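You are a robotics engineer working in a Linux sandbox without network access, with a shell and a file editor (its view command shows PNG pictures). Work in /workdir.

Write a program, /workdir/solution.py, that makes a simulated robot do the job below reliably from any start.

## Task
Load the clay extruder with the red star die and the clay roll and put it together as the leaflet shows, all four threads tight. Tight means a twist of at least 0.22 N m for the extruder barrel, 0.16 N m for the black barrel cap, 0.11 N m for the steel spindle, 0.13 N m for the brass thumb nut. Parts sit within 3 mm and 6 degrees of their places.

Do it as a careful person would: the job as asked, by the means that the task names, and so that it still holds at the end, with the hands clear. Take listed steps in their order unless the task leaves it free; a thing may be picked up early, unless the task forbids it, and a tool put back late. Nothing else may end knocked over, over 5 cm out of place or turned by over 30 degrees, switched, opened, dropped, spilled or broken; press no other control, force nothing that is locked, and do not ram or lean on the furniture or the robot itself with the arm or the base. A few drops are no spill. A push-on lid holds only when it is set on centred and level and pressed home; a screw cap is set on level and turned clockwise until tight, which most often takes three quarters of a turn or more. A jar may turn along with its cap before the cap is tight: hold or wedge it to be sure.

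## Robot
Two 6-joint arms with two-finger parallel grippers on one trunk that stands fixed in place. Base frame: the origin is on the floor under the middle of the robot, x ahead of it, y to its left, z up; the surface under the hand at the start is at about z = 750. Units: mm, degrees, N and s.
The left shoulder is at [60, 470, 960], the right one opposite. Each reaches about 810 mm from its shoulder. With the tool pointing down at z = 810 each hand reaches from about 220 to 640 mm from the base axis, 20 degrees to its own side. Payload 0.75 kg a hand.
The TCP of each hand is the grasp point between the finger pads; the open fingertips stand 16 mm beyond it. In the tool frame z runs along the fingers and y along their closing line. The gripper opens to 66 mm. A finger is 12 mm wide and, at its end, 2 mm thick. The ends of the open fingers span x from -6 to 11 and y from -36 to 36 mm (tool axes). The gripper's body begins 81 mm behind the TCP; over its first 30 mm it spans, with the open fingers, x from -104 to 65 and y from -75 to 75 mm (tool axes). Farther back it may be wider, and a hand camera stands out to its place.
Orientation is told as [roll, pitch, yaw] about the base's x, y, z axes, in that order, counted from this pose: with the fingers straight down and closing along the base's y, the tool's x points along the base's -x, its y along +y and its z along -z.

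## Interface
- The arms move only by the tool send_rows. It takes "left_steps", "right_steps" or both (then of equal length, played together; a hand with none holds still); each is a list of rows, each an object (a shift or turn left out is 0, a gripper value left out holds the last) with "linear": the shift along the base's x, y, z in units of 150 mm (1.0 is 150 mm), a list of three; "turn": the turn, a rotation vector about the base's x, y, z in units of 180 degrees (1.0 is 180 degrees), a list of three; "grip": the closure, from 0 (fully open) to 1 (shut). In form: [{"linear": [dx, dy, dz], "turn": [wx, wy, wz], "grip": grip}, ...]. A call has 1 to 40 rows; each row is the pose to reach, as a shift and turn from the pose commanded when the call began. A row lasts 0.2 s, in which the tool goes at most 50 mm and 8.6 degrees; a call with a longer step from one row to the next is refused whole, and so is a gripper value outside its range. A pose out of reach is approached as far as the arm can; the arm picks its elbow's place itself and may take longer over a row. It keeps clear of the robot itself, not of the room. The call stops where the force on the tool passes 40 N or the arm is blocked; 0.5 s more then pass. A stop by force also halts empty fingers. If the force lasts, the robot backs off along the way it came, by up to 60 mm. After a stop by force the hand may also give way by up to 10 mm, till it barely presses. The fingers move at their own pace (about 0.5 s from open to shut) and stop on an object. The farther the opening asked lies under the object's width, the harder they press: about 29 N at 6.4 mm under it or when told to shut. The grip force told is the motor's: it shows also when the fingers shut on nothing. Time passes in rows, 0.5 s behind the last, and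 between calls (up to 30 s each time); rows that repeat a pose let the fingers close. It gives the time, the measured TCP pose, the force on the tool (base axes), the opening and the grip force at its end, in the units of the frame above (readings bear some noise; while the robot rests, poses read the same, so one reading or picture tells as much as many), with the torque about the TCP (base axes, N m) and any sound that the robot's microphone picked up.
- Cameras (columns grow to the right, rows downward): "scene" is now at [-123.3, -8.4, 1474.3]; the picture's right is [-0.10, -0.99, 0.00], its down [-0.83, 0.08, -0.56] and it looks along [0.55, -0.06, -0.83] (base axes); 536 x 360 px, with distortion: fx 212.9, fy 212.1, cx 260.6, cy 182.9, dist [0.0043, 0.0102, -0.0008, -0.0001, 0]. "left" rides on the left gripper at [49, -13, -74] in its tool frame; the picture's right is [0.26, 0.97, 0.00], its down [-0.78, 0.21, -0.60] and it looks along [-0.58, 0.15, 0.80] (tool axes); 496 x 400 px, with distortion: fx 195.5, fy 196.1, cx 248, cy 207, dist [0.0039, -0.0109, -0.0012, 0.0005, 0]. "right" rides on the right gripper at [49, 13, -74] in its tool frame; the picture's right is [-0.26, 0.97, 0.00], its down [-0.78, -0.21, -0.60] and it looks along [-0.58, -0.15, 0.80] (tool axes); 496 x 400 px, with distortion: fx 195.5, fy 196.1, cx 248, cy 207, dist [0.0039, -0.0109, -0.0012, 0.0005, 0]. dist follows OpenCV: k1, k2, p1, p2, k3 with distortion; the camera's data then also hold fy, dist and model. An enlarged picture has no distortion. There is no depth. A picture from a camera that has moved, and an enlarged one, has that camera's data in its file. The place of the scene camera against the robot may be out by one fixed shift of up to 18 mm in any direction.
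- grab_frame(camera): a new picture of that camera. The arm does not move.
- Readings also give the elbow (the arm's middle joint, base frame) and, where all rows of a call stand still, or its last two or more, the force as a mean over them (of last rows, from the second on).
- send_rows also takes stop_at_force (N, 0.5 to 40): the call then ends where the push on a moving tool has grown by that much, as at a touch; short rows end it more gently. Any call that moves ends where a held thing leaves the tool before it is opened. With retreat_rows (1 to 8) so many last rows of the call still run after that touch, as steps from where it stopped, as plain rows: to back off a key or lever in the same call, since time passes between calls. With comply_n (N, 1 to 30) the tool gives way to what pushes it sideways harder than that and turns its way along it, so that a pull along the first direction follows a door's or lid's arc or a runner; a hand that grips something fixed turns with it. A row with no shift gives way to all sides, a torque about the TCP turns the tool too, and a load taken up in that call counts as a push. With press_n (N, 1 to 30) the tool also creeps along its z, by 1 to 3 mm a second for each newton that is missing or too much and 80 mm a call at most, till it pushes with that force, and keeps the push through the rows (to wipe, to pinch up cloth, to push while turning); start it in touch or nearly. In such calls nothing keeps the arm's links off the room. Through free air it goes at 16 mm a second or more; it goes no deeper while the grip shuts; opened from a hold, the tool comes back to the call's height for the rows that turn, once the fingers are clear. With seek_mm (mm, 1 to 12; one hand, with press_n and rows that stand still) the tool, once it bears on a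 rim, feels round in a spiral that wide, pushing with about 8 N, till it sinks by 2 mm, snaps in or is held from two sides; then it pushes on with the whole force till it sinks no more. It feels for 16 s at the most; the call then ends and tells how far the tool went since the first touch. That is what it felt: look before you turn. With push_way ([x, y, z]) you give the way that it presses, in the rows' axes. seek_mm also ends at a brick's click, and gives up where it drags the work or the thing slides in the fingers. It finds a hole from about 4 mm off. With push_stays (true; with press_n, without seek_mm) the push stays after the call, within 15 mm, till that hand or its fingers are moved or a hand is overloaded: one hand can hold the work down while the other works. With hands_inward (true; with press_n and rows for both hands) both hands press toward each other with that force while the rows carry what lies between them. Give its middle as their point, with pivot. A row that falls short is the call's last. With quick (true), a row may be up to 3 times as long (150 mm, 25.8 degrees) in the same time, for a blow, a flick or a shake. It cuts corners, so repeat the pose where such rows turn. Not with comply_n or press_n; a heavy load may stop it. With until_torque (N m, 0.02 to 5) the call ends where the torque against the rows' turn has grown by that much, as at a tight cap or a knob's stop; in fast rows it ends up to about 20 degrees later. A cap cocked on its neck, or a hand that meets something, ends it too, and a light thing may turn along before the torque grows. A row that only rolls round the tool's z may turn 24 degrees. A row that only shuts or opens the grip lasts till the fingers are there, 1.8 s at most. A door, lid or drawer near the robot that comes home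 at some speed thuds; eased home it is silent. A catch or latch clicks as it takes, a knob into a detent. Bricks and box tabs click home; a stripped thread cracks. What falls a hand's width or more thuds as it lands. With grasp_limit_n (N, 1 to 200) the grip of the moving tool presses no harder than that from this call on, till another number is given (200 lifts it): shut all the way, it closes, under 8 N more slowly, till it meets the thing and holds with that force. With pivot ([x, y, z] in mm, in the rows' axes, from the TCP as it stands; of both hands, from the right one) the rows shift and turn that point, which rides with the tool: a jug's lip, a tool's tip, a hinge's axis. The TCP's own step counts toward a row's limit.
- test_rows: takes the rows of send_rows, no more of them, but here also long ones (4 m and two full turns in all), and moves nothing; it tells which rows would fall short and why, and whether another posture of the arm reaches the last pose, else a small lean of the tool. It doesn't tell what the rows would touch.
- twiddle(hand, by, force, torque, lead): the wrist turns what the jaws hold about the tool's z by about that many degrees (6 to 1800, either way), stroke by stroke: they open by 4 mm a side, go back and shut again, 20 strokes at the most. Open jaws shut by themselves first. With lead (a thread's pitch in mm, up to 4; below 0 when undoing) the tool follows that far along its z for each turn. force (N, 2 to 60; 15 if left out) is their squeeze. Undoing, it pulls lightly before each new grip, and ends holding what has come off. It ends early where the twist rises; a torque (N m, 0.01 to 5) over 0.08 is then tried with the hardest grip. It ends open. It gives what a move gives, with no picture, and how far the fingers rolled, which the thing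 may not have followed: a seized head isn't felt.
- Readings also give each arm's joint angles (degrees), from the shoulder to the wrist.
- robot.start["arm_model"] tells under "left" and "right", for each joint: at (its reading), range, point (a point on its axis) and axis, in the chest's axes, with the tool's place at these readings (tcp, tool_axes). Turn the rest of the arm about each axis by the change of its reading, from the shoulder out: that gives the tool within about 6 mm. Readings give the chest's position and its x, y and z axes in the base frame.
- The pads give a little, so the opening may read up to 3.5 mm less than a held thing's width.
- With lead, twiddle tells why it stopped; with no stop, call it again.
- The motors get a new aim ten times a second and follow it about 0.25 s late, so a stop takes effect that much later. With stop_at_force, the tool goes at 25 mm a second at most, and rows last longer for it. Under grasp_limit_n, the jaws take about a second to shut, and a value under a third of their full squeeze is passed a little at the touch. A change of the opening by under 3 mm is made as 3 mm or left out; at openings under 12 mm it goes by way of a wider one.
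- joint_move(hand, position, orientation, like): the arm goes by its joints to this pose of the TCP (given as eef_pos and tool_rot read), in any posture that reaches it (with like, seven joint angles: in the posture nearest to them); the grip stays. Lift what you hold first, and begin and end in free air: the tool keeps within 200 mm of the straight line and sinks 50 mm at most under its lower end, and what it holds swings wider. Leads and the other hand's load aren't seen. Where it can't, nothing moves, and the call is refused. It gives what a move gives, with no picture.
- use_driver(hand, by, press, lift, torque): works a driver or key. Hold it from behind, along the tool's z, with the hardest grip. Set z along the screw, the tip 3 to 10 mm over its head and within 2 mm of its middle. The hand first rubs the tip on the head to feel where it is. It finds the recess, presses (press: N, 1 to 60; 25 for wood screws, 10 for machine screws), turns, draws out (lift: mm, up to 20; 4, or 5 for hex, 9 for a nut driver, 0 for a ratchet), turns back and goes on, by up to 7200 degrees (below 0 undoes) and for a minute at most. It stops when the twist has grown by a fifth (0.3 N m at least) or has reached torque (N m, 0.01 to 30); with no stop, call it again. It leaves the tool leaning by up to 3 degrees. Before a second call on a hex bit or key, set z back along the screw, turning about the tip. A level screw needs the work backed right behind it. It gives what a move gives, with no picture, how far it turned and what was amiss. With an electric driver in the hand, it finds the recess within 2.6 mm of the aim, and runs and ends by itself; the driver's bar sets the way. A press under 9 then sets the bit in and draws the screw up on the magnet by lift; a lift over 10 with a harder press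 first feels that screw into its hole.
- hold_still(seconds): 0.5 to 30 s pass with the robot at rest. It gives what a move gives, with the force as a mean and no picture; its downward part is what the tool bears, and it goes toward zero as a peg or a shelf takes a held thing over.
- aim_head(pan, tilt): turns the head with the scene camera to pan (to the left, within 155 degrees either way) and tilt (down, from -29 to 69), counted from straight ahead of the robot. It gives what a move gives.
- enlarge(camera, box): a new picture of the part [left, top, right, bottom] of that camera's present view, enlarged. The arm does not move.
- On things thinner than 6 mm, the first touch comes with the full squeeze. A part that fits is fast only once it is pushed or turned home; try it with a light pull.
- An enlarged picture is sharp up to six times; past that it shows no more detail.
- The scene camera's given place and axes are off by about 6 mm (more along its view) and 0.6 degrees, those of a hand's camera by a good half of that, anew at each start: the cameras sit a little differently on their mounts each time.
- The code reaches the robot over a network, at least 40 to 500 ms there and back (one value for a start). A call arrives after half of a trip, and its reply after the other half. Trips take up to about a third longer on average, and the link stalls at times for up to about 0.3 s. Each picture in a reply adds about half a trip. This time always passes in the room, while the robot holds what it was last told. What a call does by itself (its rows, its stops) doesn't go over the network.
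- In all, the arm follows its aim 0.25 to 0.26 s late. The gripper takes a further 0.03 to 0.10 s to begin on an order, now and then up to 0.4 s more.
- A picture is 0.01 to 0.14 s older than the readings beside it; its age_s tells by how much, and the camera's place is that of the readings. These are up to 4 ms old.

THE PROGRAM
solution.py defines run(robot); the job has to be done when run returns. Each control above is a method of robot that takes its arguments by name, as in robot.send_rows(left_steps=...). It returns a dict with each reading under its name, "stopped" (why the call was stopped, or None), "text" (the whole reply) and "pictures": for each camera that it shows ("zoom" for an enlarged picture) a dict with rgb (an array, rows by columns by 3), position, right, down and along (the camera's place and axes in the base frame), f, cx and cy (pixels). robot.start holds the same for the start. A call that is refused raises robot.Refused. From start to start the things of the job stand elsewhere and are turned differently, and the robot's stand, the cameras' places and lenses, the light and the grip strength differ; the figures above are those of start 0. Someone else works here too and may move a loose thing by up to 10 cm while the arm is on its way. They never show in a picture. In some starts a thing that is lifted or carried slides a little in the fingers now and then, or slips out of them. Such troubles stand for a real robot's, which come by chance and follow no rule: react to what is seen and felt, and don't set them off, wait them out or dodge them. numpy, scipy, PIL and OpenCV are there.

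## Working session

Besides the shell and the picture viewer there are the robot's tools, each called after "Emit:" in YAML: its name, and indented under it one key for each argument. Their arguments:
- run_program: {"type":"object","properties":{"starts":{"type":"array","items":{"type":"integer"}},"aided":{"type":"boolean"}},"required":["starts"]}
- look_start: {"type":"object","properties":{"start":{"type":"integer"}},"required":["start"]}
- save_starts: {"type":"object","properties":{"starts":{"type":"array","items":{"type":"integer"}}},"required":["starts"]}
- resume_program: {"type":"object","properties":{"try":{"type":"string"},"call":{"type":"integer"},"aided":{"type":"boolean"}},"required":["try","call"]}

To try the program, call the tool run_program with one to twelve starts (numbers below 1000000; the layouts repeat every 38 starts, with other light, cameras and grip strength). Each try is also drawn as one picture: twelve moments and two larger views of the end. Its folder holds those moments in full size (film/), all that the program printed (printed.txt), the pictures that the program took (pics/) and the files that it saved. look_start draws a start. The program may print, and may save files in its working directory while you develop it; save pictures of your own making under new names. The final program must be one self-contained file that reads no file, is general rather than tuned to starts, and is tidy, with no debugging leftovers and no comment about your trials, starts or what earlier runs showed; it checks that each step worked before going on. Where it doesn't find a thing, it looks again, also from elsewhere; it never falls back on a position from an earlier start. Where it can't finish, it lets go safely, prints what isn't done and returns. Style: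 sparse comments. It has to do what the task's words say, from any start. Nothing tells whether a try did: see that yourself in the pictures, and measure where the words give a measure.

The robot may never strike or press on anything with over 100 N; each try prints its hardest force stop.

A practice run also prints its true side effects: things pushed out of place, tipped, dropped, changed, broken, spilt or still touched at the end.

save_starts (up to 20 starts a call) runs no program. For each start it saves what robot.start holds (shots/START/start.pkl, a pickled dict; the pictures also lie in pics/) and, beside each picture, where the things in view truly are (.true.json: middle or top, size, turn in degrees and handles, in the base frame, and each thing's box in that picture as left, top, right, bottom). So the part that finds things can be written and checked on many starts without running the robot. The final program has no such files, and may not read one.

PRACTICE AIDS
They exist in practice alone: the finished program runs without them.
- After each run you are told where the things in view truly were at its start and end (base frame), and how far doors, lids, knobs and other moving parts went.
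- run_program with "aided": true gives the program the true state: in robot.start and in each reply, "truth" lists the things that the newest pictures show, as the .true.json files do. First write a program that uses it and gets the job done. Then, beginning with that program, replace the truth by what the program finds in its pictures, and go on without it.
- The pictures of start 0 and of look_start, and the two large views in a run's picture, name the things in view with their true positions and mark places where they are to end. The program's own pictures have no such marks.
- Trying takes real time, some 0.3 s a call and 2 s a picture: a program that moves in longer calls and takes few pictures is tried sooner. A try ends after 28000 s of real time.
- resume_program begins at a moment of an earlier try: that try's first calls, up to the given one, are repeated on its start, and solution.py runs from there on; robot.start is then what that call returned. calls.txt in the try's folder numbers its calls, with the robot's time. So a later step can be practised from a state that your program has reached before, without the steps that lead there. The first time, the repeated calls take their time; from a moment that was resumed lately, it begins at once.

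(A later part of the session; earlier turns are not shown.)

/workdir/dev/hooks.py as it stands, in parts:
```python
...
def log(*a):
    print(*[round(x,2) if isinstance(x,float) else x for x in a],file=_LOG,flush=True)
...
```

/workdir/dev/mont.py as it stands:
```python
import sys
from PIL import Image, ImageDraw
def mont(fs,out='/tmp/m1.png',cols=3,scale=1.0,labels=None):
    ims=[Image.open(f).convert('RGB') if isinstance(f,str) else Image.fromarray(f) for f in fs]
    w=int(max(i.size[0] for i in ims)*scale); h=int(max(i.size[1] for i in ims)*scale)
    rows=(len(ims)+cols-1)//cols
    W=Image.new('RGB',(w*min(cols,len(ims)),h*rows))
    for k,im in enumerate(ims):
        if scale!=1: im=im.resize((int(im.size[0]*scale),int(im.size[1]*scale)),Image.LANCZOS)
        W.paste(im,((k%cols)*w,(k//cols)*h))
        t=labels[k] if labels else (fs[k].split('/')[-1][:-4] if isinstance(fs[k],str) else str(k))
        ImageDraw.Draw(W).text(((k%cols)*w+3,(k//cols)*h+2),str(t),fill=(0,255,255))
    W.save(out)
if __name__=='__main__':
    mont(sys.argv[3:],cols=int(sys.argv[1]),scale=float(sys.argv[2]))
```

Emit:
run_program:
  starts: [0,1,2,3,4,5,6,7,8,11,12,16]
  aided: true

```text
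start 0: the program ran to its end; ended at 1848 s after 1165 calls; force stops 0; side effects: none; picture: runs/034_start0/film.png
truly, at the start (base frame, mm): extruder stand middle [500.0, 30.0, 797.0], turned -90.0 degrees; red star die middle [268.0, 109.0, 760.0], turned 124.0 degrees; red clay roll middle [421.0, 201.0, 788.0], turned 33.0 degrees; brass piston middle [267.0, 322.0, 767.0], turned -178.0 degrees; orange handle bar middle [378.0, -221.0, 766.0], turned 76.0 degrees; white catch slide middle [351.0, -46.0, 768.0], turned -105.0 degrees; extruder barrel middle [486.0, 363.0, 783.0], turned -162.0 degrees; black barrel cap middle [472.0, -307.0, 780.0], turned -117.0 degrees; steel spindle middle [299.0, -248.0, 775.0], turned 30.0 degrees; brass thumb nut middle [478.0, -207.0, 766.0], turned -12.0 degrees; extruder ware board middle [440.0, 30.0, 763.0], turned -90.0 degrees; blue round die middle [345.0, 190.0, 769.0], turned -90.0 degrees; yellow square die middle [345.0, 340.0, 769.0], turned -90.0 degrees; extruder leaflet middle [718.0, -8.0, 883.0], turned -89.0 degrees
truly, at the end (base frame, mm): extruder stand middle [452.0, 78.0, 797.0], turned -95.0 degrees; orange handle bar middle [452.0, 78.0, 979.0], turned -170.0 degrees; white catch slide middle [437.0, 80.0, 780.0], turned 85.0 degrees; extruder barrel middle [452.0, 78.0, 868.0], turned -38.0 degrees; black barrel cap middle [452.0, 78.0, 923.0], turned 155.0 degrees; steel spindle middle [452.0, 78.0, 960.0], turned -85.0 degrees; brass thumb nut middle [452.0, 78.0, 991.0], turned 80.0 degrees; yellow square die middle [346.0, 340.0, 769.0], turned -90.0 degrees; blue round die middle [346.0, 190.0, 769.0], turned -90.0 degrees
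The extruder is loaded and put together.

start 1: the program ran to its end; ended at 1323 s after 855 calls; force stops 0; side effects: none; picture: runs/034_start1/film.png
truly, at the start (base frame, mm): extruder stand middle [550.0, -20.0, 797.0], turned -90.0 degrees; red star die middle [319.0, 232.0, 760.0], turned 125.0 degrees; red clay roll middle [408.0, 84.0, 788.0], turned -77.0 degrees; brass piston middle [580.0, 257.0, 772.0], turned 107.0 degrees; orange handle bar middle [521.0, -329.0, 766.0], turned -85.0 degrees; white catch slide middle [576.0, 136.0, 768.0], turned 50.0 degrees; extruder barrel middle [470.0, 309.0, 783.0], turned -14.0 degrees; black barrel cap middle [499.0, -164.0, 780.0], turned 7.0 degrees; steel spindle middle [604.0, -314.0, 775.0], turned 105.0 degrees; brass thumb nut middle [336.0, -131.0, 766.0], turned 54.0 degrees; blue round die middle [395.0, 140.0, 769.0], turned -90.0 degrees; yellow square die middle [395.0, 290.0, 769.0], turned -90.0 degrees; extruder ware board middle [490.0, -20.0, 763.0], turned -90.0 degrees; extruder leaflet middle [774.0, -4.0, 883.0], turned -92.0 degrees
truly, at the end (base frame, mm): extruder stand middle [552.0, -18.0, 797.0], turned -90.0 degrees; red clay roll middle [552.0, -17.0, 872.0], turned -50.0 degrees; brass piston middle [552.0, -18.0, 912.0], turned -171.0 degrees; orange handle bar middle [552.0, -19.0, 979.0], turned -1.0 degrees; white catch slide middle [538.0, -20.0, 780.0], turned 90.0 degrees; extruder barrel middle [552.0, -18.0, 868.0], turned 113.0 degrees; black barrel cap middle [552.0, -18.0, 923.0], turned -86.0 degrees; brass thumb nut middle [552.0, -18.0, 991.0], turned 166.0 degrees; yellow square die middle [396.0, 291.0, 769.0], turned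 -90.0 degrees; blue round die middle [396.0, 141.0, 769.0], turned -90.0 degrees
The handle bar was put in, but cannot be made out in its place, nor anywhere else.
The extruder is loaded and put together.

start 2: the program ran to its end; ended at 1184 s after 750 calls; force stops 0; side effects: none; picture: runs/034_start2/film.png
truly, at the start (base frame, mm): extruder stand middle [500.0, -70.0, 797.0], turned -90.0 degrees; red star die middle [494.0, 162.0, 769.0], turned 94.0 degrees; red clay roll middle [562.0, 145.0, 788.0], turned 17.0 degrees; brass piston middle [417.0, 236.0, 772.0], turned 147.0 degrees; orange handle bar middle [411.0, -317.0, 766.0], turned -142.0 degrees; white catch slide middle [345.0, -70.0, 768.0], turned 0.0 degrees; extruder barrel middle [484.0, 59.0, 783.0], turned -123.0 degrees; black barrel cap middle [508.0, -387.0, 780.0], turned 11.0 degrees; steel spindle middle [289.0, -181.0, 775.0], turned 139.0 degrees; brass thumb nut middle [270.0, -10.0, 762.0], turned 107.0 degrees; blue round die middle [345.0, 90.0, 769.0], turned -90.0 degrees; extruder ware board middle [440.0, -70.0, 763.0], turned -90.0 degrees; yellow square die middle [345.0, 240.0, 769.0], turned -90.0 degrees; extruder leaflet middle [736.0, -43.0, 883.0], turned -92.0 degrees
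truly, at the end (base frame, mm): extruder stand middle [500.0, -69.0, 797.0], turned -90.0 degrees; red star die middle [500.0, -69.0, 835.0], turned 160.0 degrees; red clay roll middle [500.0, -70.0, 872.0], turned -68.0 degrees; brass piston middle [500.0, -69.0, 912.0], turned 3.0 degrees; orange handle bar middle [500.0, -69.0, 979.0], turned 27.0 degrees; white catch slide middle [486.0, -67.0, 780.0], turned -91.0 degrees; extruder barrel middle [500.0, -69.0, 868.0], turned 51.0 degrees; black barrel cap middle [500.0, -69.0, 923.0], turned 29.0 degrees; steel spindle middle [500.0, -69.0, 960.0], turned -150.0 degrees; brass thumb nut middle [500.0, -69.0, 991.0], turned -32.0 degrees; yellow square die middle [345.0, 241.0, 769.0], turned -90.0 degrees
The extruder is loaded and put together.

start 3: the program ran to its end; ended at 1516 s after 875 calls; force stops 0; side effects: none; picture: runs/034_start3/film.png
truly, at the start (base frame, mm): extruder stand middle [500.0, 130.0, 797.0], turned -90.0 degrees; red star die middle [559.0, 427.0, 769.0], turned -148.0 degrees; red clay roll middle [554.0, 364.0, 788.0], turned -116.0 degrees; brass piston middle [356.0, 366.0, 772.0], turned -43.0 degrees; orange handle bar middle [491.0, -115.0, 766.0], turned -93.0 degrees; white catch slide middle [361.0, 194.0, 768.0], turned 153.0 degrees; extruder barrel middle [537.0, 256.0, 783.0], turned -128.0 degrees; black barrel cap middle [284.0, 39.0, 780.0], turned -122.0 degrees; steel spindle middle [424.0, -179.0, 775.0], turned 121.0 degrees; brass thumb nut middle [461.0, 5.0, 766.0], turned 81.0 degrees; blue round die middle [345.0, 290.0, 769.0], turned -90.0 degrees; extruder ware board middle [440.0, 130.0, 763.0], turned -90.0 degrees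; yellow square die middle [345.0, 440.0, 769.0], turned -90.0 degrees
truly, at the end (base frame, mm): extruder stand middle [499.0, 133.0, 797.0], turned -90.0 degrees; orange handle bar middle [499.0, 133.0, 979.0], turned -30.0 degrees; white catch slide middle [484.0, 132.0, 780.0], turned 91.0 degrees; extruder barrel middle [499.0, 133.0, 868.0], turned 128.0 degrees; black barrel cap middle [499.0, 133.0, 923.0], turned -107.0 degrees; steel spindle middle [499.0, 133.0, 960.0], turned -121.0 degrees; brass thumb nut middle [499.0, 133.0, 991.0], turned 82.0 degrees; yellow square die middle [345.0, 441.0, 769.0], turned -90.0 degrees; blue round die middle [345.0, 291.0, 769.0], turned -90.0 degrees
The extruder is loaded and put together.

start 4: the program ran to its end; ended at 2081 s after 1105 calls; force stops 0; side effects: none; picture: runs/034_start4/film.png
truly, at the start (base frame, mm): extruder stand middle [500.0, 30.0, 797.0], turned -90.0 degrees; red star die middle [522.0, 343.0, 769.0], turned -101.0 degrees; red clay roll middle [541.0, 254.0, 788.0], turned 113.0 degrees; brass piston middle [269.0, 239.0, 767.0], turned -92.0 degrees; orange handle bar middle [511.0, -202.0, 766.0], turned -155.0 degrees; white catch slide middle [310.0, 50.0, 768.0], turned 141.0 degrees; extruder barrel middle [449.0, 281.0, 783.0], turned -31.0 degrees; black barrel cap middle [496.0, -323.0, 780.0], turned 31.0 degrees; steel spindle middle [484.0, -83.0, 775.0], turned -37.0 degrees; brass thumb nut middle [389.0, -60.0, 766.0], turned -93.0 degrees; extruder ware board middle [440.0, 30.0, 763.0], turned -90.0 degrees; blue round die middle [345.0, 190.0, 769.0], turned -90.0 degrees; yellow square die middle [345.0, 340.0, 769.0],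 turned -90.0 degrees; extruder leaflet middle [721.0, -14.0, 883.0], turned -94.0 degrees
truly, at the end (base frame, mm): extruder stand middle [495.0, 27.0, 797.0], turned -90.0 degrees; orange handle bar middle [495.0, 27.0, 979.0], turned -176.0 degrees; white catch slide middle [476.0, 26.0, 780.0], turned -90.0 degrees; extruder barrel middle [495.0, 27.0, 868.0], turned 141.0 degrees; black barrel cap middle [495.0, 27.0, 923.0], turned 168.0 degrees; steel spindle middle [495.0, 27.0, 960.0], turned -171.0 degrees; brass thumb nut middle [495.0, 27.0, 991.0], turned -77.0 degrees; yellow square die middle [346.0, 338.0, 769.0], turned -90.0 degrees; blue round die middle [346.0, 188.0, 769.0], turned -90.0 degrees
The extruder is loaded and put together.

start 5: the program ran to its end; ended at 1307 s after 866 calls; force stops 0; side effects: none; picture: runs/034_start5/film.png
truly, at the start (base frame, mm): extruder stand middle [550.0, 30.0, 797.0], turned -90.0 degrees; red star die middle [571.0, 341.0, 769.0], turned 173.0 degrees; red clay roll middle [569.0, 245.0, 788.0], turned 35.0 degrees; brass piston middle [312.0, 298.0, 762.0], turned -83.0 degrees; orange handle bar middle [445.0, -92.0, 766.0], turned 11.0 degrees; white catch slide middle [341.0, -156.0, 768.0], turned 176.0 degrees; extruder barrel middle [511.0, 173.0, 783.0], turned 40.0 degrees; black barrel cap middle [571.0, -160.0, 780.0], turned -22.0 degrees; steel spindle middle [510.0, -296.0, 775.0], turned -49.0 degrees; brass thumb nut middle [438.0, -194.0, 766.0], turned 144.0 degrees; blue round die middle [395.0, 190.0, 769.0], turned -90.0 degrees; extruder ware board middle [490.0, 30.0, 763.0], turned -90.0 degrees; yellow square die middle [395.0, 340.0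, 769.0], turned -90.0 degrees; extruder leaflet middle [777.0, -12.0, 883.0], turned -88.0 degrees
truly, at the end (base frame, mm): extruder stand middle [551.0, 29.0, 797.0], turned -91.0 degrees; orange handle bar middle [432.0, 113.0, 766.0], turned -51.0 degrees; white catch slide middle [558.0, 26.0, 786.0], turned -96.0 degrees; extruder barrel middle [551.0, 29.0, 868.0], turned 96.0 degrees; black barrel cap middle [551.0, 29.0, 923.0], turned -54.0 degrees; steel spindle middle [551.0, 29.0, 960.0], turned -93.0 degrees; brass thumb nut middle [551.0, 29.0, 991.0], turned 147.0 degrees; yellow square die middle [396.0, 340.0, 769.0], turned -90.0 degrees; blue round die middle [396.0, 190.0, 769.0], turned -90.0 degrees
The catch slide was put in, but cannot be made out in its place, nor anywhere else.
The extruder is loaded and put together.

start 6: the program ran to its end; ended at 1139 s after 919 calls; force stops 1, the hardest at 40 N; side effects: none; picture: runs/034_start6/film.png
truly, at the start (base frame, mm): extruder stand middle [500.0, 30.0, 797.0], turned -90.0 degrees; red star die middle [555.0, 256.0, 769.0], turned 133.0 degrees; red clay roll middle [527.0, 339.0, 788.0], turned 54.0 degrees; brass piston middle [425.0, 150.0, 772.0], turned 0.0 degrees; orange handle bar middle [365.0, -136.0, 766.0], turned 69.0 degrees; white catch slide middle [323.0, 93.0, 768.0], turned 59.0 degrees; extruder barrel middle [506.0, 156.0, 783.0], turned 6.0 degrees; black barrel cap middle [564.0, -93.0, 780.0], turned -175.0 degrees; steel spindle middle [298.0, -268.0, 775.0], turned -19.0 degrees; brass thumb nut middle [598.0, -231.0, 766.0], turned -148.0 degrees; blue round die middle [345.0, 190.0, 769.0], turned -90.0 degrees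; extruder ware board middle [440.0, 30.0, 763.0], turned -90.0 degrees; yellow square die middle [345.0, 340.0, 769.0], turned -90.0 degrees; extruder leaflet middle [711.0, 33.0, 883.0], turned -91.0 degrees
truly, at the end (base frame, mm): extruder stand middle [496.0, 24.0, 797.0], turned -96.0 degrees; orange handle bar middle [496.0, 24.0, 979.0], turned 57.0 degrees; white catch slide middle [323.0, 93.0, 768.0], turned 59.0 degrees; extruder barrel middle [496.0, 24.0, 868.0], turned 92.0 degrees; black barrel cap middle [496.0, 24.0, 923.0], turned 134.0 degrees; steel spindle middle [496.0, 24.0, 960.0], turned -124.0 degrees; brass thumb nut middle [598.0, -231.0, 766.0], turned -148.0 degrees; yellow square die middle [345.0, 340.0, 769.0], turned -90.0 degrees; blue round die middle [345.0, 190.0, 769.0], turned -90.0 degrees
Stopped, because the handle bar is nowhere to be seen. Not done: handle bar, thumb nut, catch slide.

start 7: the program ran to its end; ended at 4123 s after 1973 calls; force stops 0; side effects: none; picture: runs/034_start7/film.png
truly, at the start (base frame, mm): extruder stand middle [477.0, -37.0, 797.0], turned 77.0 degrees; red star die middle [397.0, 293.0, 769.0], turned -37.0 degrees; red clay roll middle [557.0, 253.0, 788.0], turned -156.0 degrees; brass piston middle [315.0, 140.0, 772.0], turned 31.0 degrees; orange handle bar middle [303.0, -239.0, 766.0], turned -104.0 degrees; white catch slide middle [467.0, 196.0, 768.0], turned 94.0 degrees; extruder barrel middle [408.0, 380.0, 783.0], turned 118.0 degrees; black barrel cap middle [553.0, -291.0, 780.0], turned 174.0 degrees; steel spindle middle [537.0, -173.0, 775.0], turned 115.0 degrees; brass thumb nut middle [387.0, -188.0, 766.0], turned -34.0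 degrees; blue round die middle [335.0, 196.0, 769.0], turned -89.0 degrees; yellow square die middle [333.0, 346.0, 769.0], turned -89.0 degrees; extruder ware board middle [432.0, 37.0, 763.0], turned -89.0 degrees; extruder leaflet middle [731.0, 47.0, 883.0], turned -96.0 degrees
truly, at the end (base frame, mm): extruder stand middle [479.0, -39.0, 797.0], turned 76.0 degrees; red star die middle [479.0, -39.0, 835.0], turned 160.0 degrees; red clay roll middle [478.0, -39.0, 872.0], turned -101.0 degrees; orange handle bar middle [479.0, -39.0, 979.0], turned 64.0 degrees; white catch slide middle [307.0, -203.0, 768.0], turned 179.0 degrees; extruder barrel middle [479.0, -39.0, 868.0], turned 78.0 degrees; black barrel cap middle [479.0, -39.0, 923.0], turned -161.0 degrees; steel spindle middle [479.0, -39.0, 960.0], turned -120.0 degrees; brass thumb nut middle [479.0, -39.0, 991.0], turned -168.0 degrees; yellow square die middle [334.0, 346.0, 769.0], turned -89.0 degrees; blue round die middle [336.0, 196.0, 769.0], turned -89.0 degrees
Stopped, because the catch slide does not go in. Not done: catch slide.

start 8: the program ran to its end; ended at 1663 s after 967 calls; force stops 0; side effects: none; picture: runs/034_start8/film.png
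truly, at the start (base frame, mm): extruder stand middle [550.0, 80.0, 797.0], turned -90.0 degrees; red star die middle [482.0, 272.0, 769.0], turned 27.0 degrees; red clay roll middle [473.0, 375.0, 788.0], turned -66.0 degrees; brass piston middle [553.0, 249.0, 772.0], turned -123.0 degrees; orange handle bar middle [475.0, -254.0, 766.0], turned -146.0 degrees; white catch slide middle [456.0, -133.0, 768.0], turned -78.0 degrees; extruder barrel middle [552.0, 417.0, 783.0], turned 71.0 degrees; black barrel cap middle [317.0, -186.0, 777.0], turned 119.0 degrees; steel spindle middle [556.0, -48.0, 775.0], turned 46.0 degrees; brass thumb nut middle [320.0, -94.0, 762.0], turned -53.0 degrees; yellow square die middle [395.0, 390.0, 769.0], turned -90.0 degrees; blue round die middle [395.0, 240.0, 769.0], turned -90.0 degrees; extruder ware board middle [490.0, 80.0, 763.0], turned -90.0 degrees; extruder leaflet middle [764.0, 135.0, 883.0], turned -89.0 degrees
truly, at the end (base frame, mm): extruder stand middle [551.0, 80.0, 797.0], turned -90.0 degrees; orange handle bar middle [551.0, 80.0, 979.0], turned -57.0 degrees; white catch slide middle [537.0, 79.0, 780.0], turned 90.0 degrees; extruder barrel middle [551.0, 80.0, 868.0], turned 105.0 degrees; black barrel cap middle [551.0, 80.0, 923.0], turned 168.0 degrees; steel spindle middle [551.0, 80.0, 960.0], turned -145.0 degrees; brass thumb nut middle [551.0, 80.0, 991.0], turned 56.0 degrees; yellow square die middle [396.0, 390.0, 769.0], turned -90.0 degrees; blue round die middle [396.0, 240.0, 769.0], turned -90.0 degrees
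The extruder is loaded and put together.

start 11: the program ran to its end; ended at 1358 s after 799 calls; force stops 0; side effects: none; picture: runs/034_start11/film.png
truly, at the start (base frame, mm): extruder stand middle [442.0, -337.0, 797.0], turned -169.0 degrees; red star die middle [458.0, 114.0, 769.0], turned 125.0 degrees; red clay roll middle [274.0, -90.0, 788.0], turned 94.0 degrees; brass piston middle [405.0, 185.0, 772.0], turned -35.0 degrees; orange handle bar middle [312.0, -177.0, 766.0], turned -77.0 degrees; white catch slide middle [344.0, 45.0, 768.0], turned -152.0 degrees; extruder barrel middle [545.0, 257.0, 783.0], turned 90.0 degrees; black barrel cap middle [485.0, -217.0, 780.0], turned -106.0 degrees; steel spindle middle [375.0, -151.0, 775.0], turned 139.0 degrees; brass thumb nut middle [376.0, -222.0, 766.0], turned -6.0 degrees; blue round die middle [331.0, 138.0, 769.0], turned -89.0 degrees; extruder ware board middle [428.0, -21.0, 763.0], turned -89.0 degrees; yellow square die middle [330.0, 288.0, 769.0], turned -89.0 degrees; extruder leaflet middle [727.0, 17.0, 883.0], turned -95.0 degrees
truly, at the end (base frame, mm): extruder stand middle [442.0, -336.0, 797.0], turned -169.0 degrees; red star die middle [441.0, -336.0, 835.0], turned -39.0 degrees; red clay roll middle [442.0, -336.0, 872.0], turned 57.0 degrees; brass piston middle [442.0, -337.0, 912.0], turned -87.0 degrees; orange handle bar middle [442.0, -336.0, 979.0], turned -143.0 degrees; white catch slide middle [440.0, -321.0, 780.0], turned 12.0 degrees; extruder barrel middle [442.0, -336.0, 868.0], turned -150.0 degrees; black barrel cap middle [442.0, -336.0, 923.0], turned -123.0 degrees; steel spindle middle [442.0, -336.0, 960.0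], turned -145.0 degrees; brass thumb nut middle [442.0, -336.0, 991.0], turned -35.0 degrees; yellow square die middle [330.0, 288.0, 769.0], turned -89.0 degrees; blue round die middle [331.0, 138.0, 769.0], turned -89.0 degrees
The extruder is loaded and put together.

start 12: the program ran to its end; ended at 1711 s after 1008 calls; force stops 0; side effects: none; picture: runs/034_start12/film.png
truly, at the start (base frame, mm): extruder stand middle [550.0, 18.0, 797.0], turned -74.0 degrees; red star die middle [522.0, 334.0, 769.0], turned -33.0 degrees; red clay roll middle [334.0, 74.0, 788.0], turned 44.0 degrees; brass piston middle [493.0, 211.0, 772.0], turned 170.0 degrees; orange handle bar middle [340.0, -146.0, 766.0], turned 117.0 degrees; white catch slide middle [411.0, 12.0, 768.0], turned -14.0 degrees; extruder barrel middle [610.0, 171.0, 783.0], turned -39.0 degrees; black barrel cap middle [581.0, -376.0, 780.0], turned -138.0 degrees; steel spindle middle [503.0, -240.0, 775.0], turned 65.0 degrees; brass thumb nut middle [585.0, -130.0, 766.0], turned -31.0 degrees; blue round die middle [395.0, 140.0, 769.0], turned -90.0 degrees; extruder ware board middle [490.0, -20.0, 763.0], turned -90.0 degrees; yellow square die middle [395.0, 290.0, 769.0], turned -90.0 degrees
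truly, at the end (base frame, mm): extruder stand middle [552.0, 17.0, 797.0], turned -75.0 degrees; orange handle bar middle [552.0, 17.0, 979.0], turned 150.0 degrees; white catch slide middle [538.0, 13.0, 780.0], turned -76.0 degrees; extruder barrel middle [552.0, 17.0, 868.0], turned -36.0 degrees; black barrel cap middle [552.0, 17.0, 923.0], turned 171.0 degrees; steel spindle middle [552.0, 17.0, 960.0], turned -123.0 degrees; brass thumb nut middle [552.0, 17.0, 991.0], turned -39.0 degrees; yellow square die middle [396.0, 290.0, 769.0], turned -90.0 degrees; blue round die middle [396.0, 140.0, 769.0], turned -90.0 degrees
The extruder is loaded and put together.

start 16: the program ran to its end; ended at 1623 s after 1216 calls; force stops 0; side effects: none; picture: runs/034_start16/film.png
truly, at the start (base frame, mm): extruder stand middle [600.0, 30.0, 797.0], turned -90.0 degrees; red star die middle [366.0, 251.0, 760.0], turned 138.0 degrees; red clay roll middle [501.0, 336.0, 788.0], turned 102.0 degrees; brass piston middle [649.0, 194.0, 772.0], turned -16.0 degrees; orange handle bar middle [412.0, -206.0, 766.0], turned 163.0 degrees; white catch slide middle [460.0, 84.0, 768.0], turned -22.0 degrees; extruder barrel middle [610.0, 253.0, 783.0], turned -90.0 degrees; black barrel cap middle [514.0, -106.0, 780.0], turned -69.0 degrees; steel spindle middle [726.0, -267.0, 765.0], turned 105.0 degrees; brass thumb nut middle [368.0, -2.0, 762.0], turned -91.0 degrees; blue round die middle [445.0, 190.0, 769.0], turned -90.0 degrees; yellow square die middle [445.0, 340.0, 769.0], turned -90.0 degrees; extruder ware board middle [540.0, 30.0, 763.0], turned -90.0 degrees
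truly, at the end (base frame, mm): extruder stand middle [601.0, 29.0, 797.0], turned -90.0 degrees; brass piston middle [649.0, 194.0, 772.0], turned -16.0 degrees; orange handle bar middle [412.0, -206.0, 766.0], turned 163.0 degrees; white catch slide middle [460.0, 84.0, 768.0], turned -22.0 degrees; extruder barrel middle [601.0, 29.0, 868.0], turned 104.0 degrees; black barrel cap middle [514.0, -106.0, 780.0], turned -69.0 degrees; steel spindle middle [726.0, -267.0, 765.0], turned 105.0 degrees; brass thumb nut middle [368.0, -2.0, 761.0], turned -92.0 degrees; yellow square die middle [446.0, 340.0, 769.0], turned -90.0 degrees; blue round die middle [445.0, 190.0, 769.0], turned -90.0 degrees
Stopped, because the clay roll is nowhere to be seen. Not done: clay roll, piston, barrel cap, spindle, handle bar, thumb nut, catch slide.
```

```bash
cd /workdir/runs; for s in 0 1 2 3 4 5 6 7 8 11 12 16; do echo "== $s"; grep -E "TROUBLE|stopped|END|fallen|#" 034_start$s/log.txt | sed 's/ \+/ /g' | cut -c1-200 | head -14; done
```

```text
== 0
224|468 TROUBLE the red star die does not go in put_in Trouble
276|527 TROUBLE the left arm cannot reach that far put_in/insert/line/line_path Trouble
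 # 361 send_rows stopped: stopped in row 7 (left hand): the held thing left the tool; the commanded pose is now the measured one
361|620 TROUBLE the left arm: stopped in row 7 (left hand): the held thing left the tool; the commanded pose is now the measured one fetch/pick/lift/back_off/follow/check Trouble
 # 390 joint_move stopped: stopped (left hand): the held thing left the tool; the commanded pose is now the measured one
390|653 TROUBLE the left arm: stopped (left hand): the held thing left the tool; the commanded pose is now the measured one put_in/bring/find_axis/viewpoint/go/swing/swing/check Trouble
732|1152 TROUBLE the spindle is not between the fingers screw Trouble
744|1158 fallen? spindle 0.33
1001|1668 TROUBLE the catch slide is not where it was fetch/pick/sight Trouble
1063|1739 TROUBLE the catch slide is not seated put_in/inspect Trouble
1143|1832 TROUBLE the stand's rails are not to be seen put_in/inspect/find_rails Trouble
1156|1841 fallen? catch slide 0.18
1165|1841 END T(0,0) z66-84 yaw95 tilt0 T(0,0) z62-155 yaw-38 tilt0 T(-1,0) z84-140 yaw141 tilt0 unseen T(0,0) z143-183 yaw155 tilt0 T(0,0) z165-236 yaw-85 tilt0 T(0,0) z213-225 yaw-170 tilt0 T(0,0) z
== 1
306|420 TROUBLE the fingers missed the piston fetch/pick Trouble
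332|444 TROUBLE the fingers missed the piston fetch/pick Trouble
644|934 fallen? handle bar 0.14
855|1322 END unseen T(0,0) z62-155 yaw113 tilt0 T(0,1) z84-140 yaw-50 tilt0 T(0,0) z140-164 yaw-171 tilt0 T(0,0) z143-183 yaw-86 tilt0 T(0,0) z165-236 yaw-180 tilt0 T(0,-1) z213-225 yaw-1 tilt0 T(0,0)
== 2
750|1182 END T(0,0) z66-84 yaw160 tilt0 T(0,0) z62-155 yaw51 tilt0 T(0,-1) z84-140 yaw-68 tilt0 T(0,0) z140-164 yaw3 tilt0 T(0,0) z143-183 yaw29 tilt0 T(0,0) z165-236 yaw-150 tilt0 T(0,0) z213-225 yaw
== 3
770|1365 TROUBLE the catch slide is not seated put_in/inspect Trouble
800|1405 TROUBLE no free way for the left arm put_in/bring/go/route Trouble
875|1512 END unseen T(0,0) z62-155 yaw128 tilt0 T(1,0) z84-140 yaw-146 tilt0 unseen T(0,0) z143-183 yaw-107 tilt0 T(0,0) z165-236 yaw-121 tilt0 T(0,0) z213-225 yaw-30 tilt0 T(0,0) z225-238 yaw82 tilt0
== 4
206|440 TROUBLE the red star die does not go in put_in Trouble
711|1298 TROUBLE the handle bar is not seated put_in/inspect Trouble
858|1633 TROUBLE the handle bar does not go in put_in Trouble
1105|2078 END unseen T(0,0) z62-155 yaw141 tilt0 unseen unseen T(0,0) z143-183 yaw168 tilt0 T(0,0) z165-236 yaw-171 tilt0 T(0,0) z213-225 yaw-176 tilt0 T(0,0) z225-238 yaw-77 tilt0 T(-19,-1) z12-28 ya
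== 5
593|858 TROUBLE the handle bar is not seated put_in/inspect Trouble
 # 660 send_rows ['heard: thud']
857|1304 fallen? catch slide 0.21
866|1304 END unseen T(0,0) z62-155 yaw96 tilt0 unseen unseen T(0,0) z143-183 yaw-54 tilt0 T(0,0) z165-236 yaw-93 tilt0 T(-119,84) z0-12 yaw-51 tilt0 T(0,0) z225-238 yaw147 tilt0 T(7,-3) z12-39 yaw-96 
== 6
192|226 TROUBLE the red star die is not where it should be put_in/inspect/find_axis Trouble
205|235 fallen? barrel 0.28
584|847 TROUBLE the handle bar is not seated put_in/inspect Trouble
662|948 TROUBLE the handle bar is not seated put_in/inspect Trouble
684|967 TROUBLE the fingers missed the handle bar fetch/pick Trouble
706|987 TROUBLE the fingers missed the handle bar fetch/pick Trouble
730|1008 TROUBLE the fingers missed the handle bar fetch/pick Trouble
750|1026 TROUBLE the fingers missed the handle bar fetch/pick Trouble
772|1047 TROUBLE the fingers missed the handle bar fetch/pick Trouble
 # 798 joint_move stopped: stopped (right hand): the force on the tool passed its limit at 40 N (the readings are from after the stop); the commanded pose is now the measured one
798|1073 TROUBLE the right arm: stopped (right hand): the force on the tool passed its limit at 40 N (the readings are from after the stop); the commanded pose is now the measured one put_in/bring/fin
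906|1124 TROUBLE the handle bar is nowhere to be seen fetch/seek Trouble
919|1137 END unseen T(0,0) z62-155 yaw92 tilt0 unseen T(1,0) z140-164 yaw134 tilt0 T(0,0) z143-183 yaw134 tilt0 T(0,0) z165-236 yaw-124 tilt0 T(0,0) z213-225 yaw57 tilt0 T(102,-255) z0-13 yaw-148 tilt
== 7
794|1373 TROUBLE the catch slide does not go in put_in Trouble
951|1751 TROUBLE the catch slide does not go in put_in Trouble
1082|2067 TROUBLE the catch slide cannot be put in place as it is held put_in/bring Trouble
1232|2432 TROUBLE the catch slide does not go in put_in Trouble
1378|2771 TROUBLE the catch slide does not go in put_in Trouble
1468|2944 TROUBLE the catch slide cannot be put in place as it is held put_in/bring Trouble
1613|3284 TROUBLE the catch slide does not go in put_in Trouble
1764|3624 TROUBLE the catch slide does not go in put_in Trouble
1946|4096 TROUBLE the catch slide does not go in put_in Trouble
1973|4122 END T(0,0) z66-84 yaw160 tilt0 T(0,0) z62-155 yaw78 tilt0 T(-1,0) z84-140 yaw-101 tilt0 unseen T(0,0) z143-183 yaw-161 tilt0 T(0,0) z165-236 yaw-120 tilt0 T(0,0) z213-225 yaw64 tilt0 T(0,0) 
== 8
687|1194 TROUBLE cannot convert float NaN to integer put_in/bring/go/route/passable ValueError
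967|1660 END unseen T(0,0) z62-155 yaw105 tilt0 unseen unseen T(0,0) z143-183 yaw168 tilt0 T(0,0) z165-236 yaw-145 tilt0 T(0,0) z213-225 yaw-57 tilt0 T(0,0) z225-238 yaw56 tilt0 T(-14,-1) z12-28 yaw90
== 11
799|1355 END T(-1,0) z66-84 yaw-39 tilt0 T(0,0) z62-155 yaw-150 tilt0 T(0,0) z84-140 yaw57 tilt0 T(0,-1) z140-164 yaw-87 tilt0 T(0,0) z143-183 yaw-123 tilt0 T(0,0) z165-236 yaw-145 tilt0 T(0,0) z213-2
== 12
 # 151 send_rows stopped: stopped in row 7 (left hand): the held thing left the tool; the commanded pose is now the measured one
151|198 TROUBLE the left arm: stopped in row 7 (left hand): the held thing left the tool; the commanded pose is now the measured one fetch/pick/lift/back_off/follow/check Trouble
699|1220 TROUBLE the handle bar does not go in put_in Trouble
 # 799 joint_move stopped: stopped (right hand): the held thing left the tool; the commanded pose is now the measured one
 # 799 joint_move ['heard: thud']
799|1324 TROUBLE the right arm: stopped (right hand): the held thing left the tool; the commanded pose is now the measured one put_in/bring/find_axis/viewpoint/go/swing/check Trouble
1008|1710 END unseen T(0,0) z62-155 yaw-36 tilt0 unseen unseen T(0,0) z143-183 yaw171 tilt0 T(0,0) z165-236 yaw-123 tilt0 T(0,0) z213-225 yaw150 tilt0 T(0,0) z225-238 yaw-39 tilt0 T(-14,-4) z12-28 yaw
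== 16
 # 330 send_rows stopped: stopped in row 18 (left hand): the held thing left the tool; the commanded pose is now the measured one
330|707 TROUBLE the left arm: stopped in row 18 (left hand): the held thing left the tool; the commanded pose is now the measured one put_in/insert/follow/check Trouble
440|804 TROUBLE the clay roll is nowhere to be seen fetch/seek Trouble
549|918 TROUBLE the clay roll is nowhere to be seen fetch/seek Trouble
658|1031 TROUBLE the clay roll is nowhere to be seen fetch/seek Trouble
767|1140 TROUBLE the clay roll is nowhere to be seen fetch/seek Trouble
876|1253 TROUBLE the clay roll is nowhere to be seen fetch/seek Trouble
985|1365 TROUBLE the clay roll is nowhere to be seen fetch/seek Trouble
1094|1480 TROUBLE the clay roll is nowhere to be seen fetch/seek Trouble
1203|1593 TROUBLE the clay roll is nowhere to be seen fetch/seek Trouble
1216|1617 END T(0,-1) z66-84 yaw-84 tilt0 T(0,0) z62-155 yaw104 tilt0 unseen T(48,165) z0-24 yaw-16 tilt0 T(-87,-135) z0-40 yaw-69 tilt0 T(125,-296) z-10-20 yaw105 tilt90 T(-189,-235) z0-12 yaw163 til
```

```bash
cd /workdir/dev; cat > last.sh <<'EOF'
#!/bin/bash
# last.sh RUN [grep pattern] ; A,B = call range
cd /workdir/runs; d=$1; awk -F'|' -v a=${A:-0} -v b=${B:-99999} '{ if ($1 ~ /^[0-9]+$/) c=$1+0; if (c>=a && c<=b) print }' $d/log.txt | grep -E "${2:-.}" | grep -vE "${X:-settle|cal (left|right)|lift|shut|SAVED}" | sed 's/ \+/ /g; s/\[ /[/g; s/ \]/]/g; s/\(\.[0-9]\)[0-9]\([] ]\)/\1\2/g' | cut -c1-${W:-150} | tail -n +${F:-1} | head -${N:-100}
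EOF
B=300 ./last.sh 034_start0
```

```text
survey sta0.8 die0.9 nut0.9 bar0.9 rol0.9 die0.9 spi0.8 die0.87[6] bar0.8 sli0.8 pis0.8 cap0.79
survey sta0.8 nut1.2 die1.2 rol1.2 bar1.2 die1.1 spi1.1 die1.13[7] cap1.0 sli1.0 bar1.0 pis1.07
94|123 plan red star die 6.4 2.3 left -52 [-7.4 0. 23.7] None
98|132 look v2 red star die 0.6 [0.1 -1.7 -3.1] [3.4 1.1 -1.]
107|142 look v3 red star die 0.6 [-0.1 0.5 -0.] [0.8 -0.2 0.1]
107|142 placing 1.6 [60.2 52.3 61.3 -57.0 62.6 99.1]
113|149 look v4 stand 0.5 [0. 0.1 0.4] [0.3 1.4 -0.1]
117|152 look v5 red star die 0.6 [0.1 0.1 -0.] [-0.1 0.1 -0.1]
124|159 over [-0.5 0.7 11.2] [-0.0 0.4 0.1]
125|160 down 0 [1.1 0.0 8.1] [-0.0 -0.4 -0.0] [-5.2 10.9 5.8]
126|162 down 0 [0.8 -1.0 7.5] [-0.0 -0.5 0.0] [-8.1 12.8 6.]
127|166 down 1 [-0.0 -0.9 7.1] [-0.2 -0.2 -0.1] [-8. 14.2 3.4]
128|170 down 2 [-0.0 -1.7 6.8] [-0.2 -0.1 0.1] [-9.1 15.5 3.]
129|175 down 3 [0.1 0.0 7.7] [-0.4 -0.2 -0.2] [-7.4 13.9 3.3]
130|180 down 4 [-1.8 -0.7 7.1] [-0.3 -0.2 -0.0] [-7.4 13.6 4.]
131|185 down 5 [1.4 -1.8 7.9] [-0.2 -0.2 -0.0] [-8.8 14.7 4.1]
132|190 down 6 [-1.2 1.1 7.6] [-0.3 -0.3 -0.5] [-6.8 13.9 4.2]
133|194 down 7 [-0.6 -2.1 6.6] [-0.3 -0.0 0.2] [-9.5 16.7 4.]
134|199 down 8 [1.3 -1.0 7.6] [-0.4 -0.3 -0.3] [-7.6 13.1 4.3]
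135|204 down 9 [-2.6 0.3 7.6] [-0.2 -0.3 0.0] [-7.8 14.9 3.2]
136|209 down 10 [1.9 -2.5 7.4] [-0.2 -0.1 0.0] [-9.3 15.8 5.1]
137|214 down 11 [0.0 1.1 7.4] [-0.3 -0.3 -0.4] [-7.3 13. 4.5]
138|218 down 12 [-1.9 -1.3 6.5] [-0.3 -0.0 0.2] [-7.2 14.7 2.7]
139|220 down 0 [0.1 -0.6 6.0] [-0.2 -0.2 0.0] [-9.9 16.2 5.8]
140|224 down 1 [0.6 -0.9 6.2] [-0.4 -0.3 0.3] [-9.4 15.7 5.4]
141|228 down 2 [0.8 -1.1 6.3] [-0.4 -0.3 0.1] [-7.1 15.4 3.6]
142|233 down 3 [0.8 -0.7 6.1] [-0.3 -0.5 -0.1] [-7.3 14. 5.]
143|238 down 4 [-0.1 -0.6 6.0] [-0.2 -0.5 0.0] [-5.8 14.3 4.4]
144|243 down 5 [2.7 -1.1 7.2] [-0.2 -0.4 0.2] [-10.2 15.4 4.4]
145|248 down 6 [-0.1 0.0 6.8] [-0.4 -0.5 -0.2] [-8. 14.4 3.3]
146|252 down 7 [-0.2 -0.9 6.0] [-0.1 -0.2 0.2] [-7.9 15.1 5.5]
147|257 down 8 [2.6 -0.8 6.8] [-0.3 -0.4 -0.1] [-7.8 14.9 4.9]
148|262 down 9 [-0.9 1.1 7.2] [-0.2 -0.6 0.0] [-7.7 14. 4.7]
149|267 down 10 [2.1 -2.2 7.4] [-0.2 -0.4 0.2] [-8.3 15. 4.4]
150|272 down 11 [-0.1 0.3 6.6] [-0.3 -0.4 -0.5] [-5.7 11.7 4.4]
151|277 down 12 [-0.6 -1.0 5.8] [-0.3 -0.4 0.0] [-6.8 13.8 5.2]
152|281 down 13 [3.1 -1.6 7.4] [-0.1 -0.5 -0.3] [-7.6 15.2 6.]
153|286 down 14 [-0.8 2.0 7.3] [-0.1 -0.7 -0.2] [-7. 14.6 5.6]
154|291 down 15 [1.3 -2.5 6.8] [-0.2 -0.4 0.3] [-8. 15.3 5.2]
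157|293 look v6 red star die 0.5 [-0.9 3.2 -0.] [-0.8 -0.9 0.5]
158|293 rest [-0.5 -3.4 7.9] 2.9 T(8,0) z62-108 yaw-49 tilt39
159|295 placing 1.7 [60.8 52.6 62.9 -61.5 62.8 103.0]
162|297 look v7 stand 0.5 [-0.1 0.1 0.4] [0.6 -0.1 -0.2]
166|300 look v8 red star die 0.6 [-0.2 -1. -0.] [0.8 0.4 0.7]
169|303 over [-0.5 -0.2 11.7] [-0.0 0.1 -0.0]
170|305 down 0 [-0.1 -1.2 7.1] [-0.3 -0.1 -0.3] [2.1 -3. 4.3]
171|306 down 0 [0.1 -1.8 7.0] [-0.2 -0.5 -0.1] [-10.4 14.5 7.3]
172|310 down 1 [-0.4 -1.8 6.8] [-0.1 -0.1 -0.3] [-8.8 14.8 4.7]
173|315 down 2 [0. -2.0 7.0] [-0.5 -0.2 -0.1] [-8.2 14.5 4.6]
174|319 down 3 [-0.2 -1.4 7.0] [-0.3 -0.3 -0.5] [-8. 13.3 4.9]
175|324 down 4 [-1.5 -1.8 6.6] [-0.3 -0.3 -0.3] [-7.5 14.6 4.9]
176|329 down 5 [0.8 -2.7 7.6] [-0.2 -0.2 -0.4] [-8.9 14.4 4.9]
177|334 down 6 [-1.7 -0.7 7.2] [-0.5 -0.2 -0.5] [-7.3 12.2 3.4]
178|339 down 7 [-0.9 -2.1 6.3] [-0.0 -0.2 0.0] [-7.9 14.4 4.3]
179|344 down 8 [-0.1 -2.6 7.0] [-0.3 -0.3 -0.6] [-9.4 15.1 5.2]
180|348 down 9 [-2.7 -0.5 7.4] [-0.2 -0.4 -0.1] [-7.1 12.3 4.7]
181|353 down 10 [1.1 -3.6 7.9] [-0.3 -0.3 -0.0] [-8.6 15.1 5.7]
182|358 down 11 [-0.3 -0.2 7.2] [-0.4 -0.4 -0.5] [-7. 13.5 4.8]
183|363 down 12 [-2.1 -1.9 6.5] [-0.2 -0.4 -0.2] [-6.5 13.8 3.6]
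184|368 down 13 [2.6 -2.5 8.0] [-0.2 -0.5 -0.1] [-9.1 14.2 5.7]
185|372 down 14 [-2.3 1.0 7.6] [-0.2 -0.5 -0.1] [-8.2 14. 5.]
186|377 down 15 [0.2 -3.4 7.4] [-0.1 -0.4 0.0] [-8.7 14.6 5.9]
189|379 look v9 red star die 0.6 [0.1 0.5 0.] [0.2 -0.3 0.3]
190|379 rest [-0.5 -3.4 7.8] 0.1 T(8,1) z61-108 yaw-49 tilt39
191|381 placing 1.7 [60.7 52.6 62.6 -60.7 62.9 102.3]
194|383 look v10 stand 0.5 [-0. 0.1 0.4] [0.2 -0.1 -0.2]
198|386 look v11 red star die 0.6 [0.5 0.5 -0.] [-0.2 1.3 0.1]
202|391 over [-0.2 0.7 11.1] [-0.1 0.4 0.2]
203|392 down 0 [0.4 -1.0 7.3] [-0.1 -0.1 -0.2] [-2.6 3.5 6.2]
204|393 down 0 [0.6 -1.0 7.2] [-0.2 -0.2 -0.2] [-6. 9. 7.1]
205|397 down 1 [-0.7 -1.3 6.8] [-0.3 -0.0 -0.0] [-9. 16.1 5.9]
206|402 down 2 [0.3 -1.6 7.4] [-0.4 -0.3 -0.2] [-8.2 15.7 5.4]
207|406 down 3 [-0.2 -1.4 7.1] [-0.4 -0.2 -0.2] [-9. 15.2 5.6]
208|411 down 4 [-1.1 -1.0 6.5] [-0.2 -0.2 -0.1] [-5.6 13.9 4.3]
209|416 down 5 [1.4 -1.9 7.7] [-0.4 -0.4 -0.4] [-8.9 15.4 4.8]
210|421 down 6 [-1.1 -0.6 6.6] [-0.5 -0.3 -0.5] [-6. 12.2 2.9]
211|426 down 7 [0.0 -1.9 7.1] [-0.3 -0.3 -0.1] [-9.7 16. 5.7]
212|431 down 8 [0.8 -1.9 7.5] [-0.3 -0.5 -0.4] [-9.2 14.7 5.2]
213|435 down 9 [-2.4 -0.5 6.9] [-0.2 -0.3 -0.4] [-7.6 12.5 5.1]
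214|440 down 10 [1.1 -4.5 8.2] [-0.3 -0.5 -0.2] [-8. 14.2 5.]
215|445 down 11 [-0.5 -0.8 6.4] [-0.4 -0.3 -0.8] [-8.5 14.2 4.1]
216|450 down 12 [-1.7 -1.5 6.2] [-0.1 -0.2 -0.2] [-8.3 14.4 3.7]
217|455 down 13 [3.6 -2.8 8.9] [-0.3 -0.5 -0.4] [-9.6 14.9 6.]
218|459 down 14 [-2.3 1.1 7.6] [-0.4 -0.5 -0.2] [-8.3 12.9 4.8]
219|464 down 15 [0.8 -4.6 8.1] [-0.2 -0.5 -0.1] [-8.7 16. 5.8]
222|466 look v12 red star die 0.6 [-0. 0.3 -0.] [0.9 -1.1 -0.]
223|466 rest [0.4 -6. 8.3] 0.2 T(9,-1) z62-109 yaw-49 tilt39
224|468 TROUBLE the red star die does not go in put_in Trouble
234|481 look v13 red star die 0.6 [-0. 0.1 0.] [0.5 0.6 0.]
survey sta0.8 nut1.2 die1.2 bar1.2 rol1.2 die1.1 cap1.1 sli1.0 pis1.0 die0.91[7] spi0.7 bar0.78
254|499 plan red star die 3.7 2.3 left -15 [-2.2 0. 24.7] None
258|508 look v15 red star die 0.6 [-0. 0. -0.] [-0.1 0.7 0.1]
268|519 look v16 red star die 0.8 [-4.4 -4.8 0.] [3.6 -2.3 4.3]
268|519 placing 1.3 [45.7 55.9 40.4 -0.2 74.2 3.6]
272|524 look v17 stand 0.6 [0.1 0. -0.1] [-0.4 -0.3 0.]
276|527 look v18 red star die 0.8 [-8.8 -9.3 0.1] [0.5 -0.2 1.4]
276|527 TROUBLE the left arm cannot reach that far put_in/insert/line/line_path Trouble
281|538 look v19 red star die 0.9 [-12.7 -7.8 0.1] [-0.7 -0.3 -1.5]
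survey sta0.8 nut1.2 die1.2 bar1.2 rol1.2 die1.1 cap1.0 sli1.0 pis1.0 bar1.0 spi1.0 die0.90
300|555 plan red star die 4.7 2.9 left 15 [3.4 0. 24.4] None
```

```bash
cd /workdir/dev; cat pic.sh; ./pic.sh 034_start0 2 3 5 6 15 16 18 19
```

```text
#!/bin/bash
# pic.sh RUNPREFIX n1 n2 ...
cd /workdir/runs; d=$(ls -d $1* | tail -1); shift; f=""; for n in "$@"; do f="$f $(ls $d/v$(printf %03d $n)_*.jpg)"; done; python3 ../dev/mont.py ${C:-3} ${S:-0.8} $f
```

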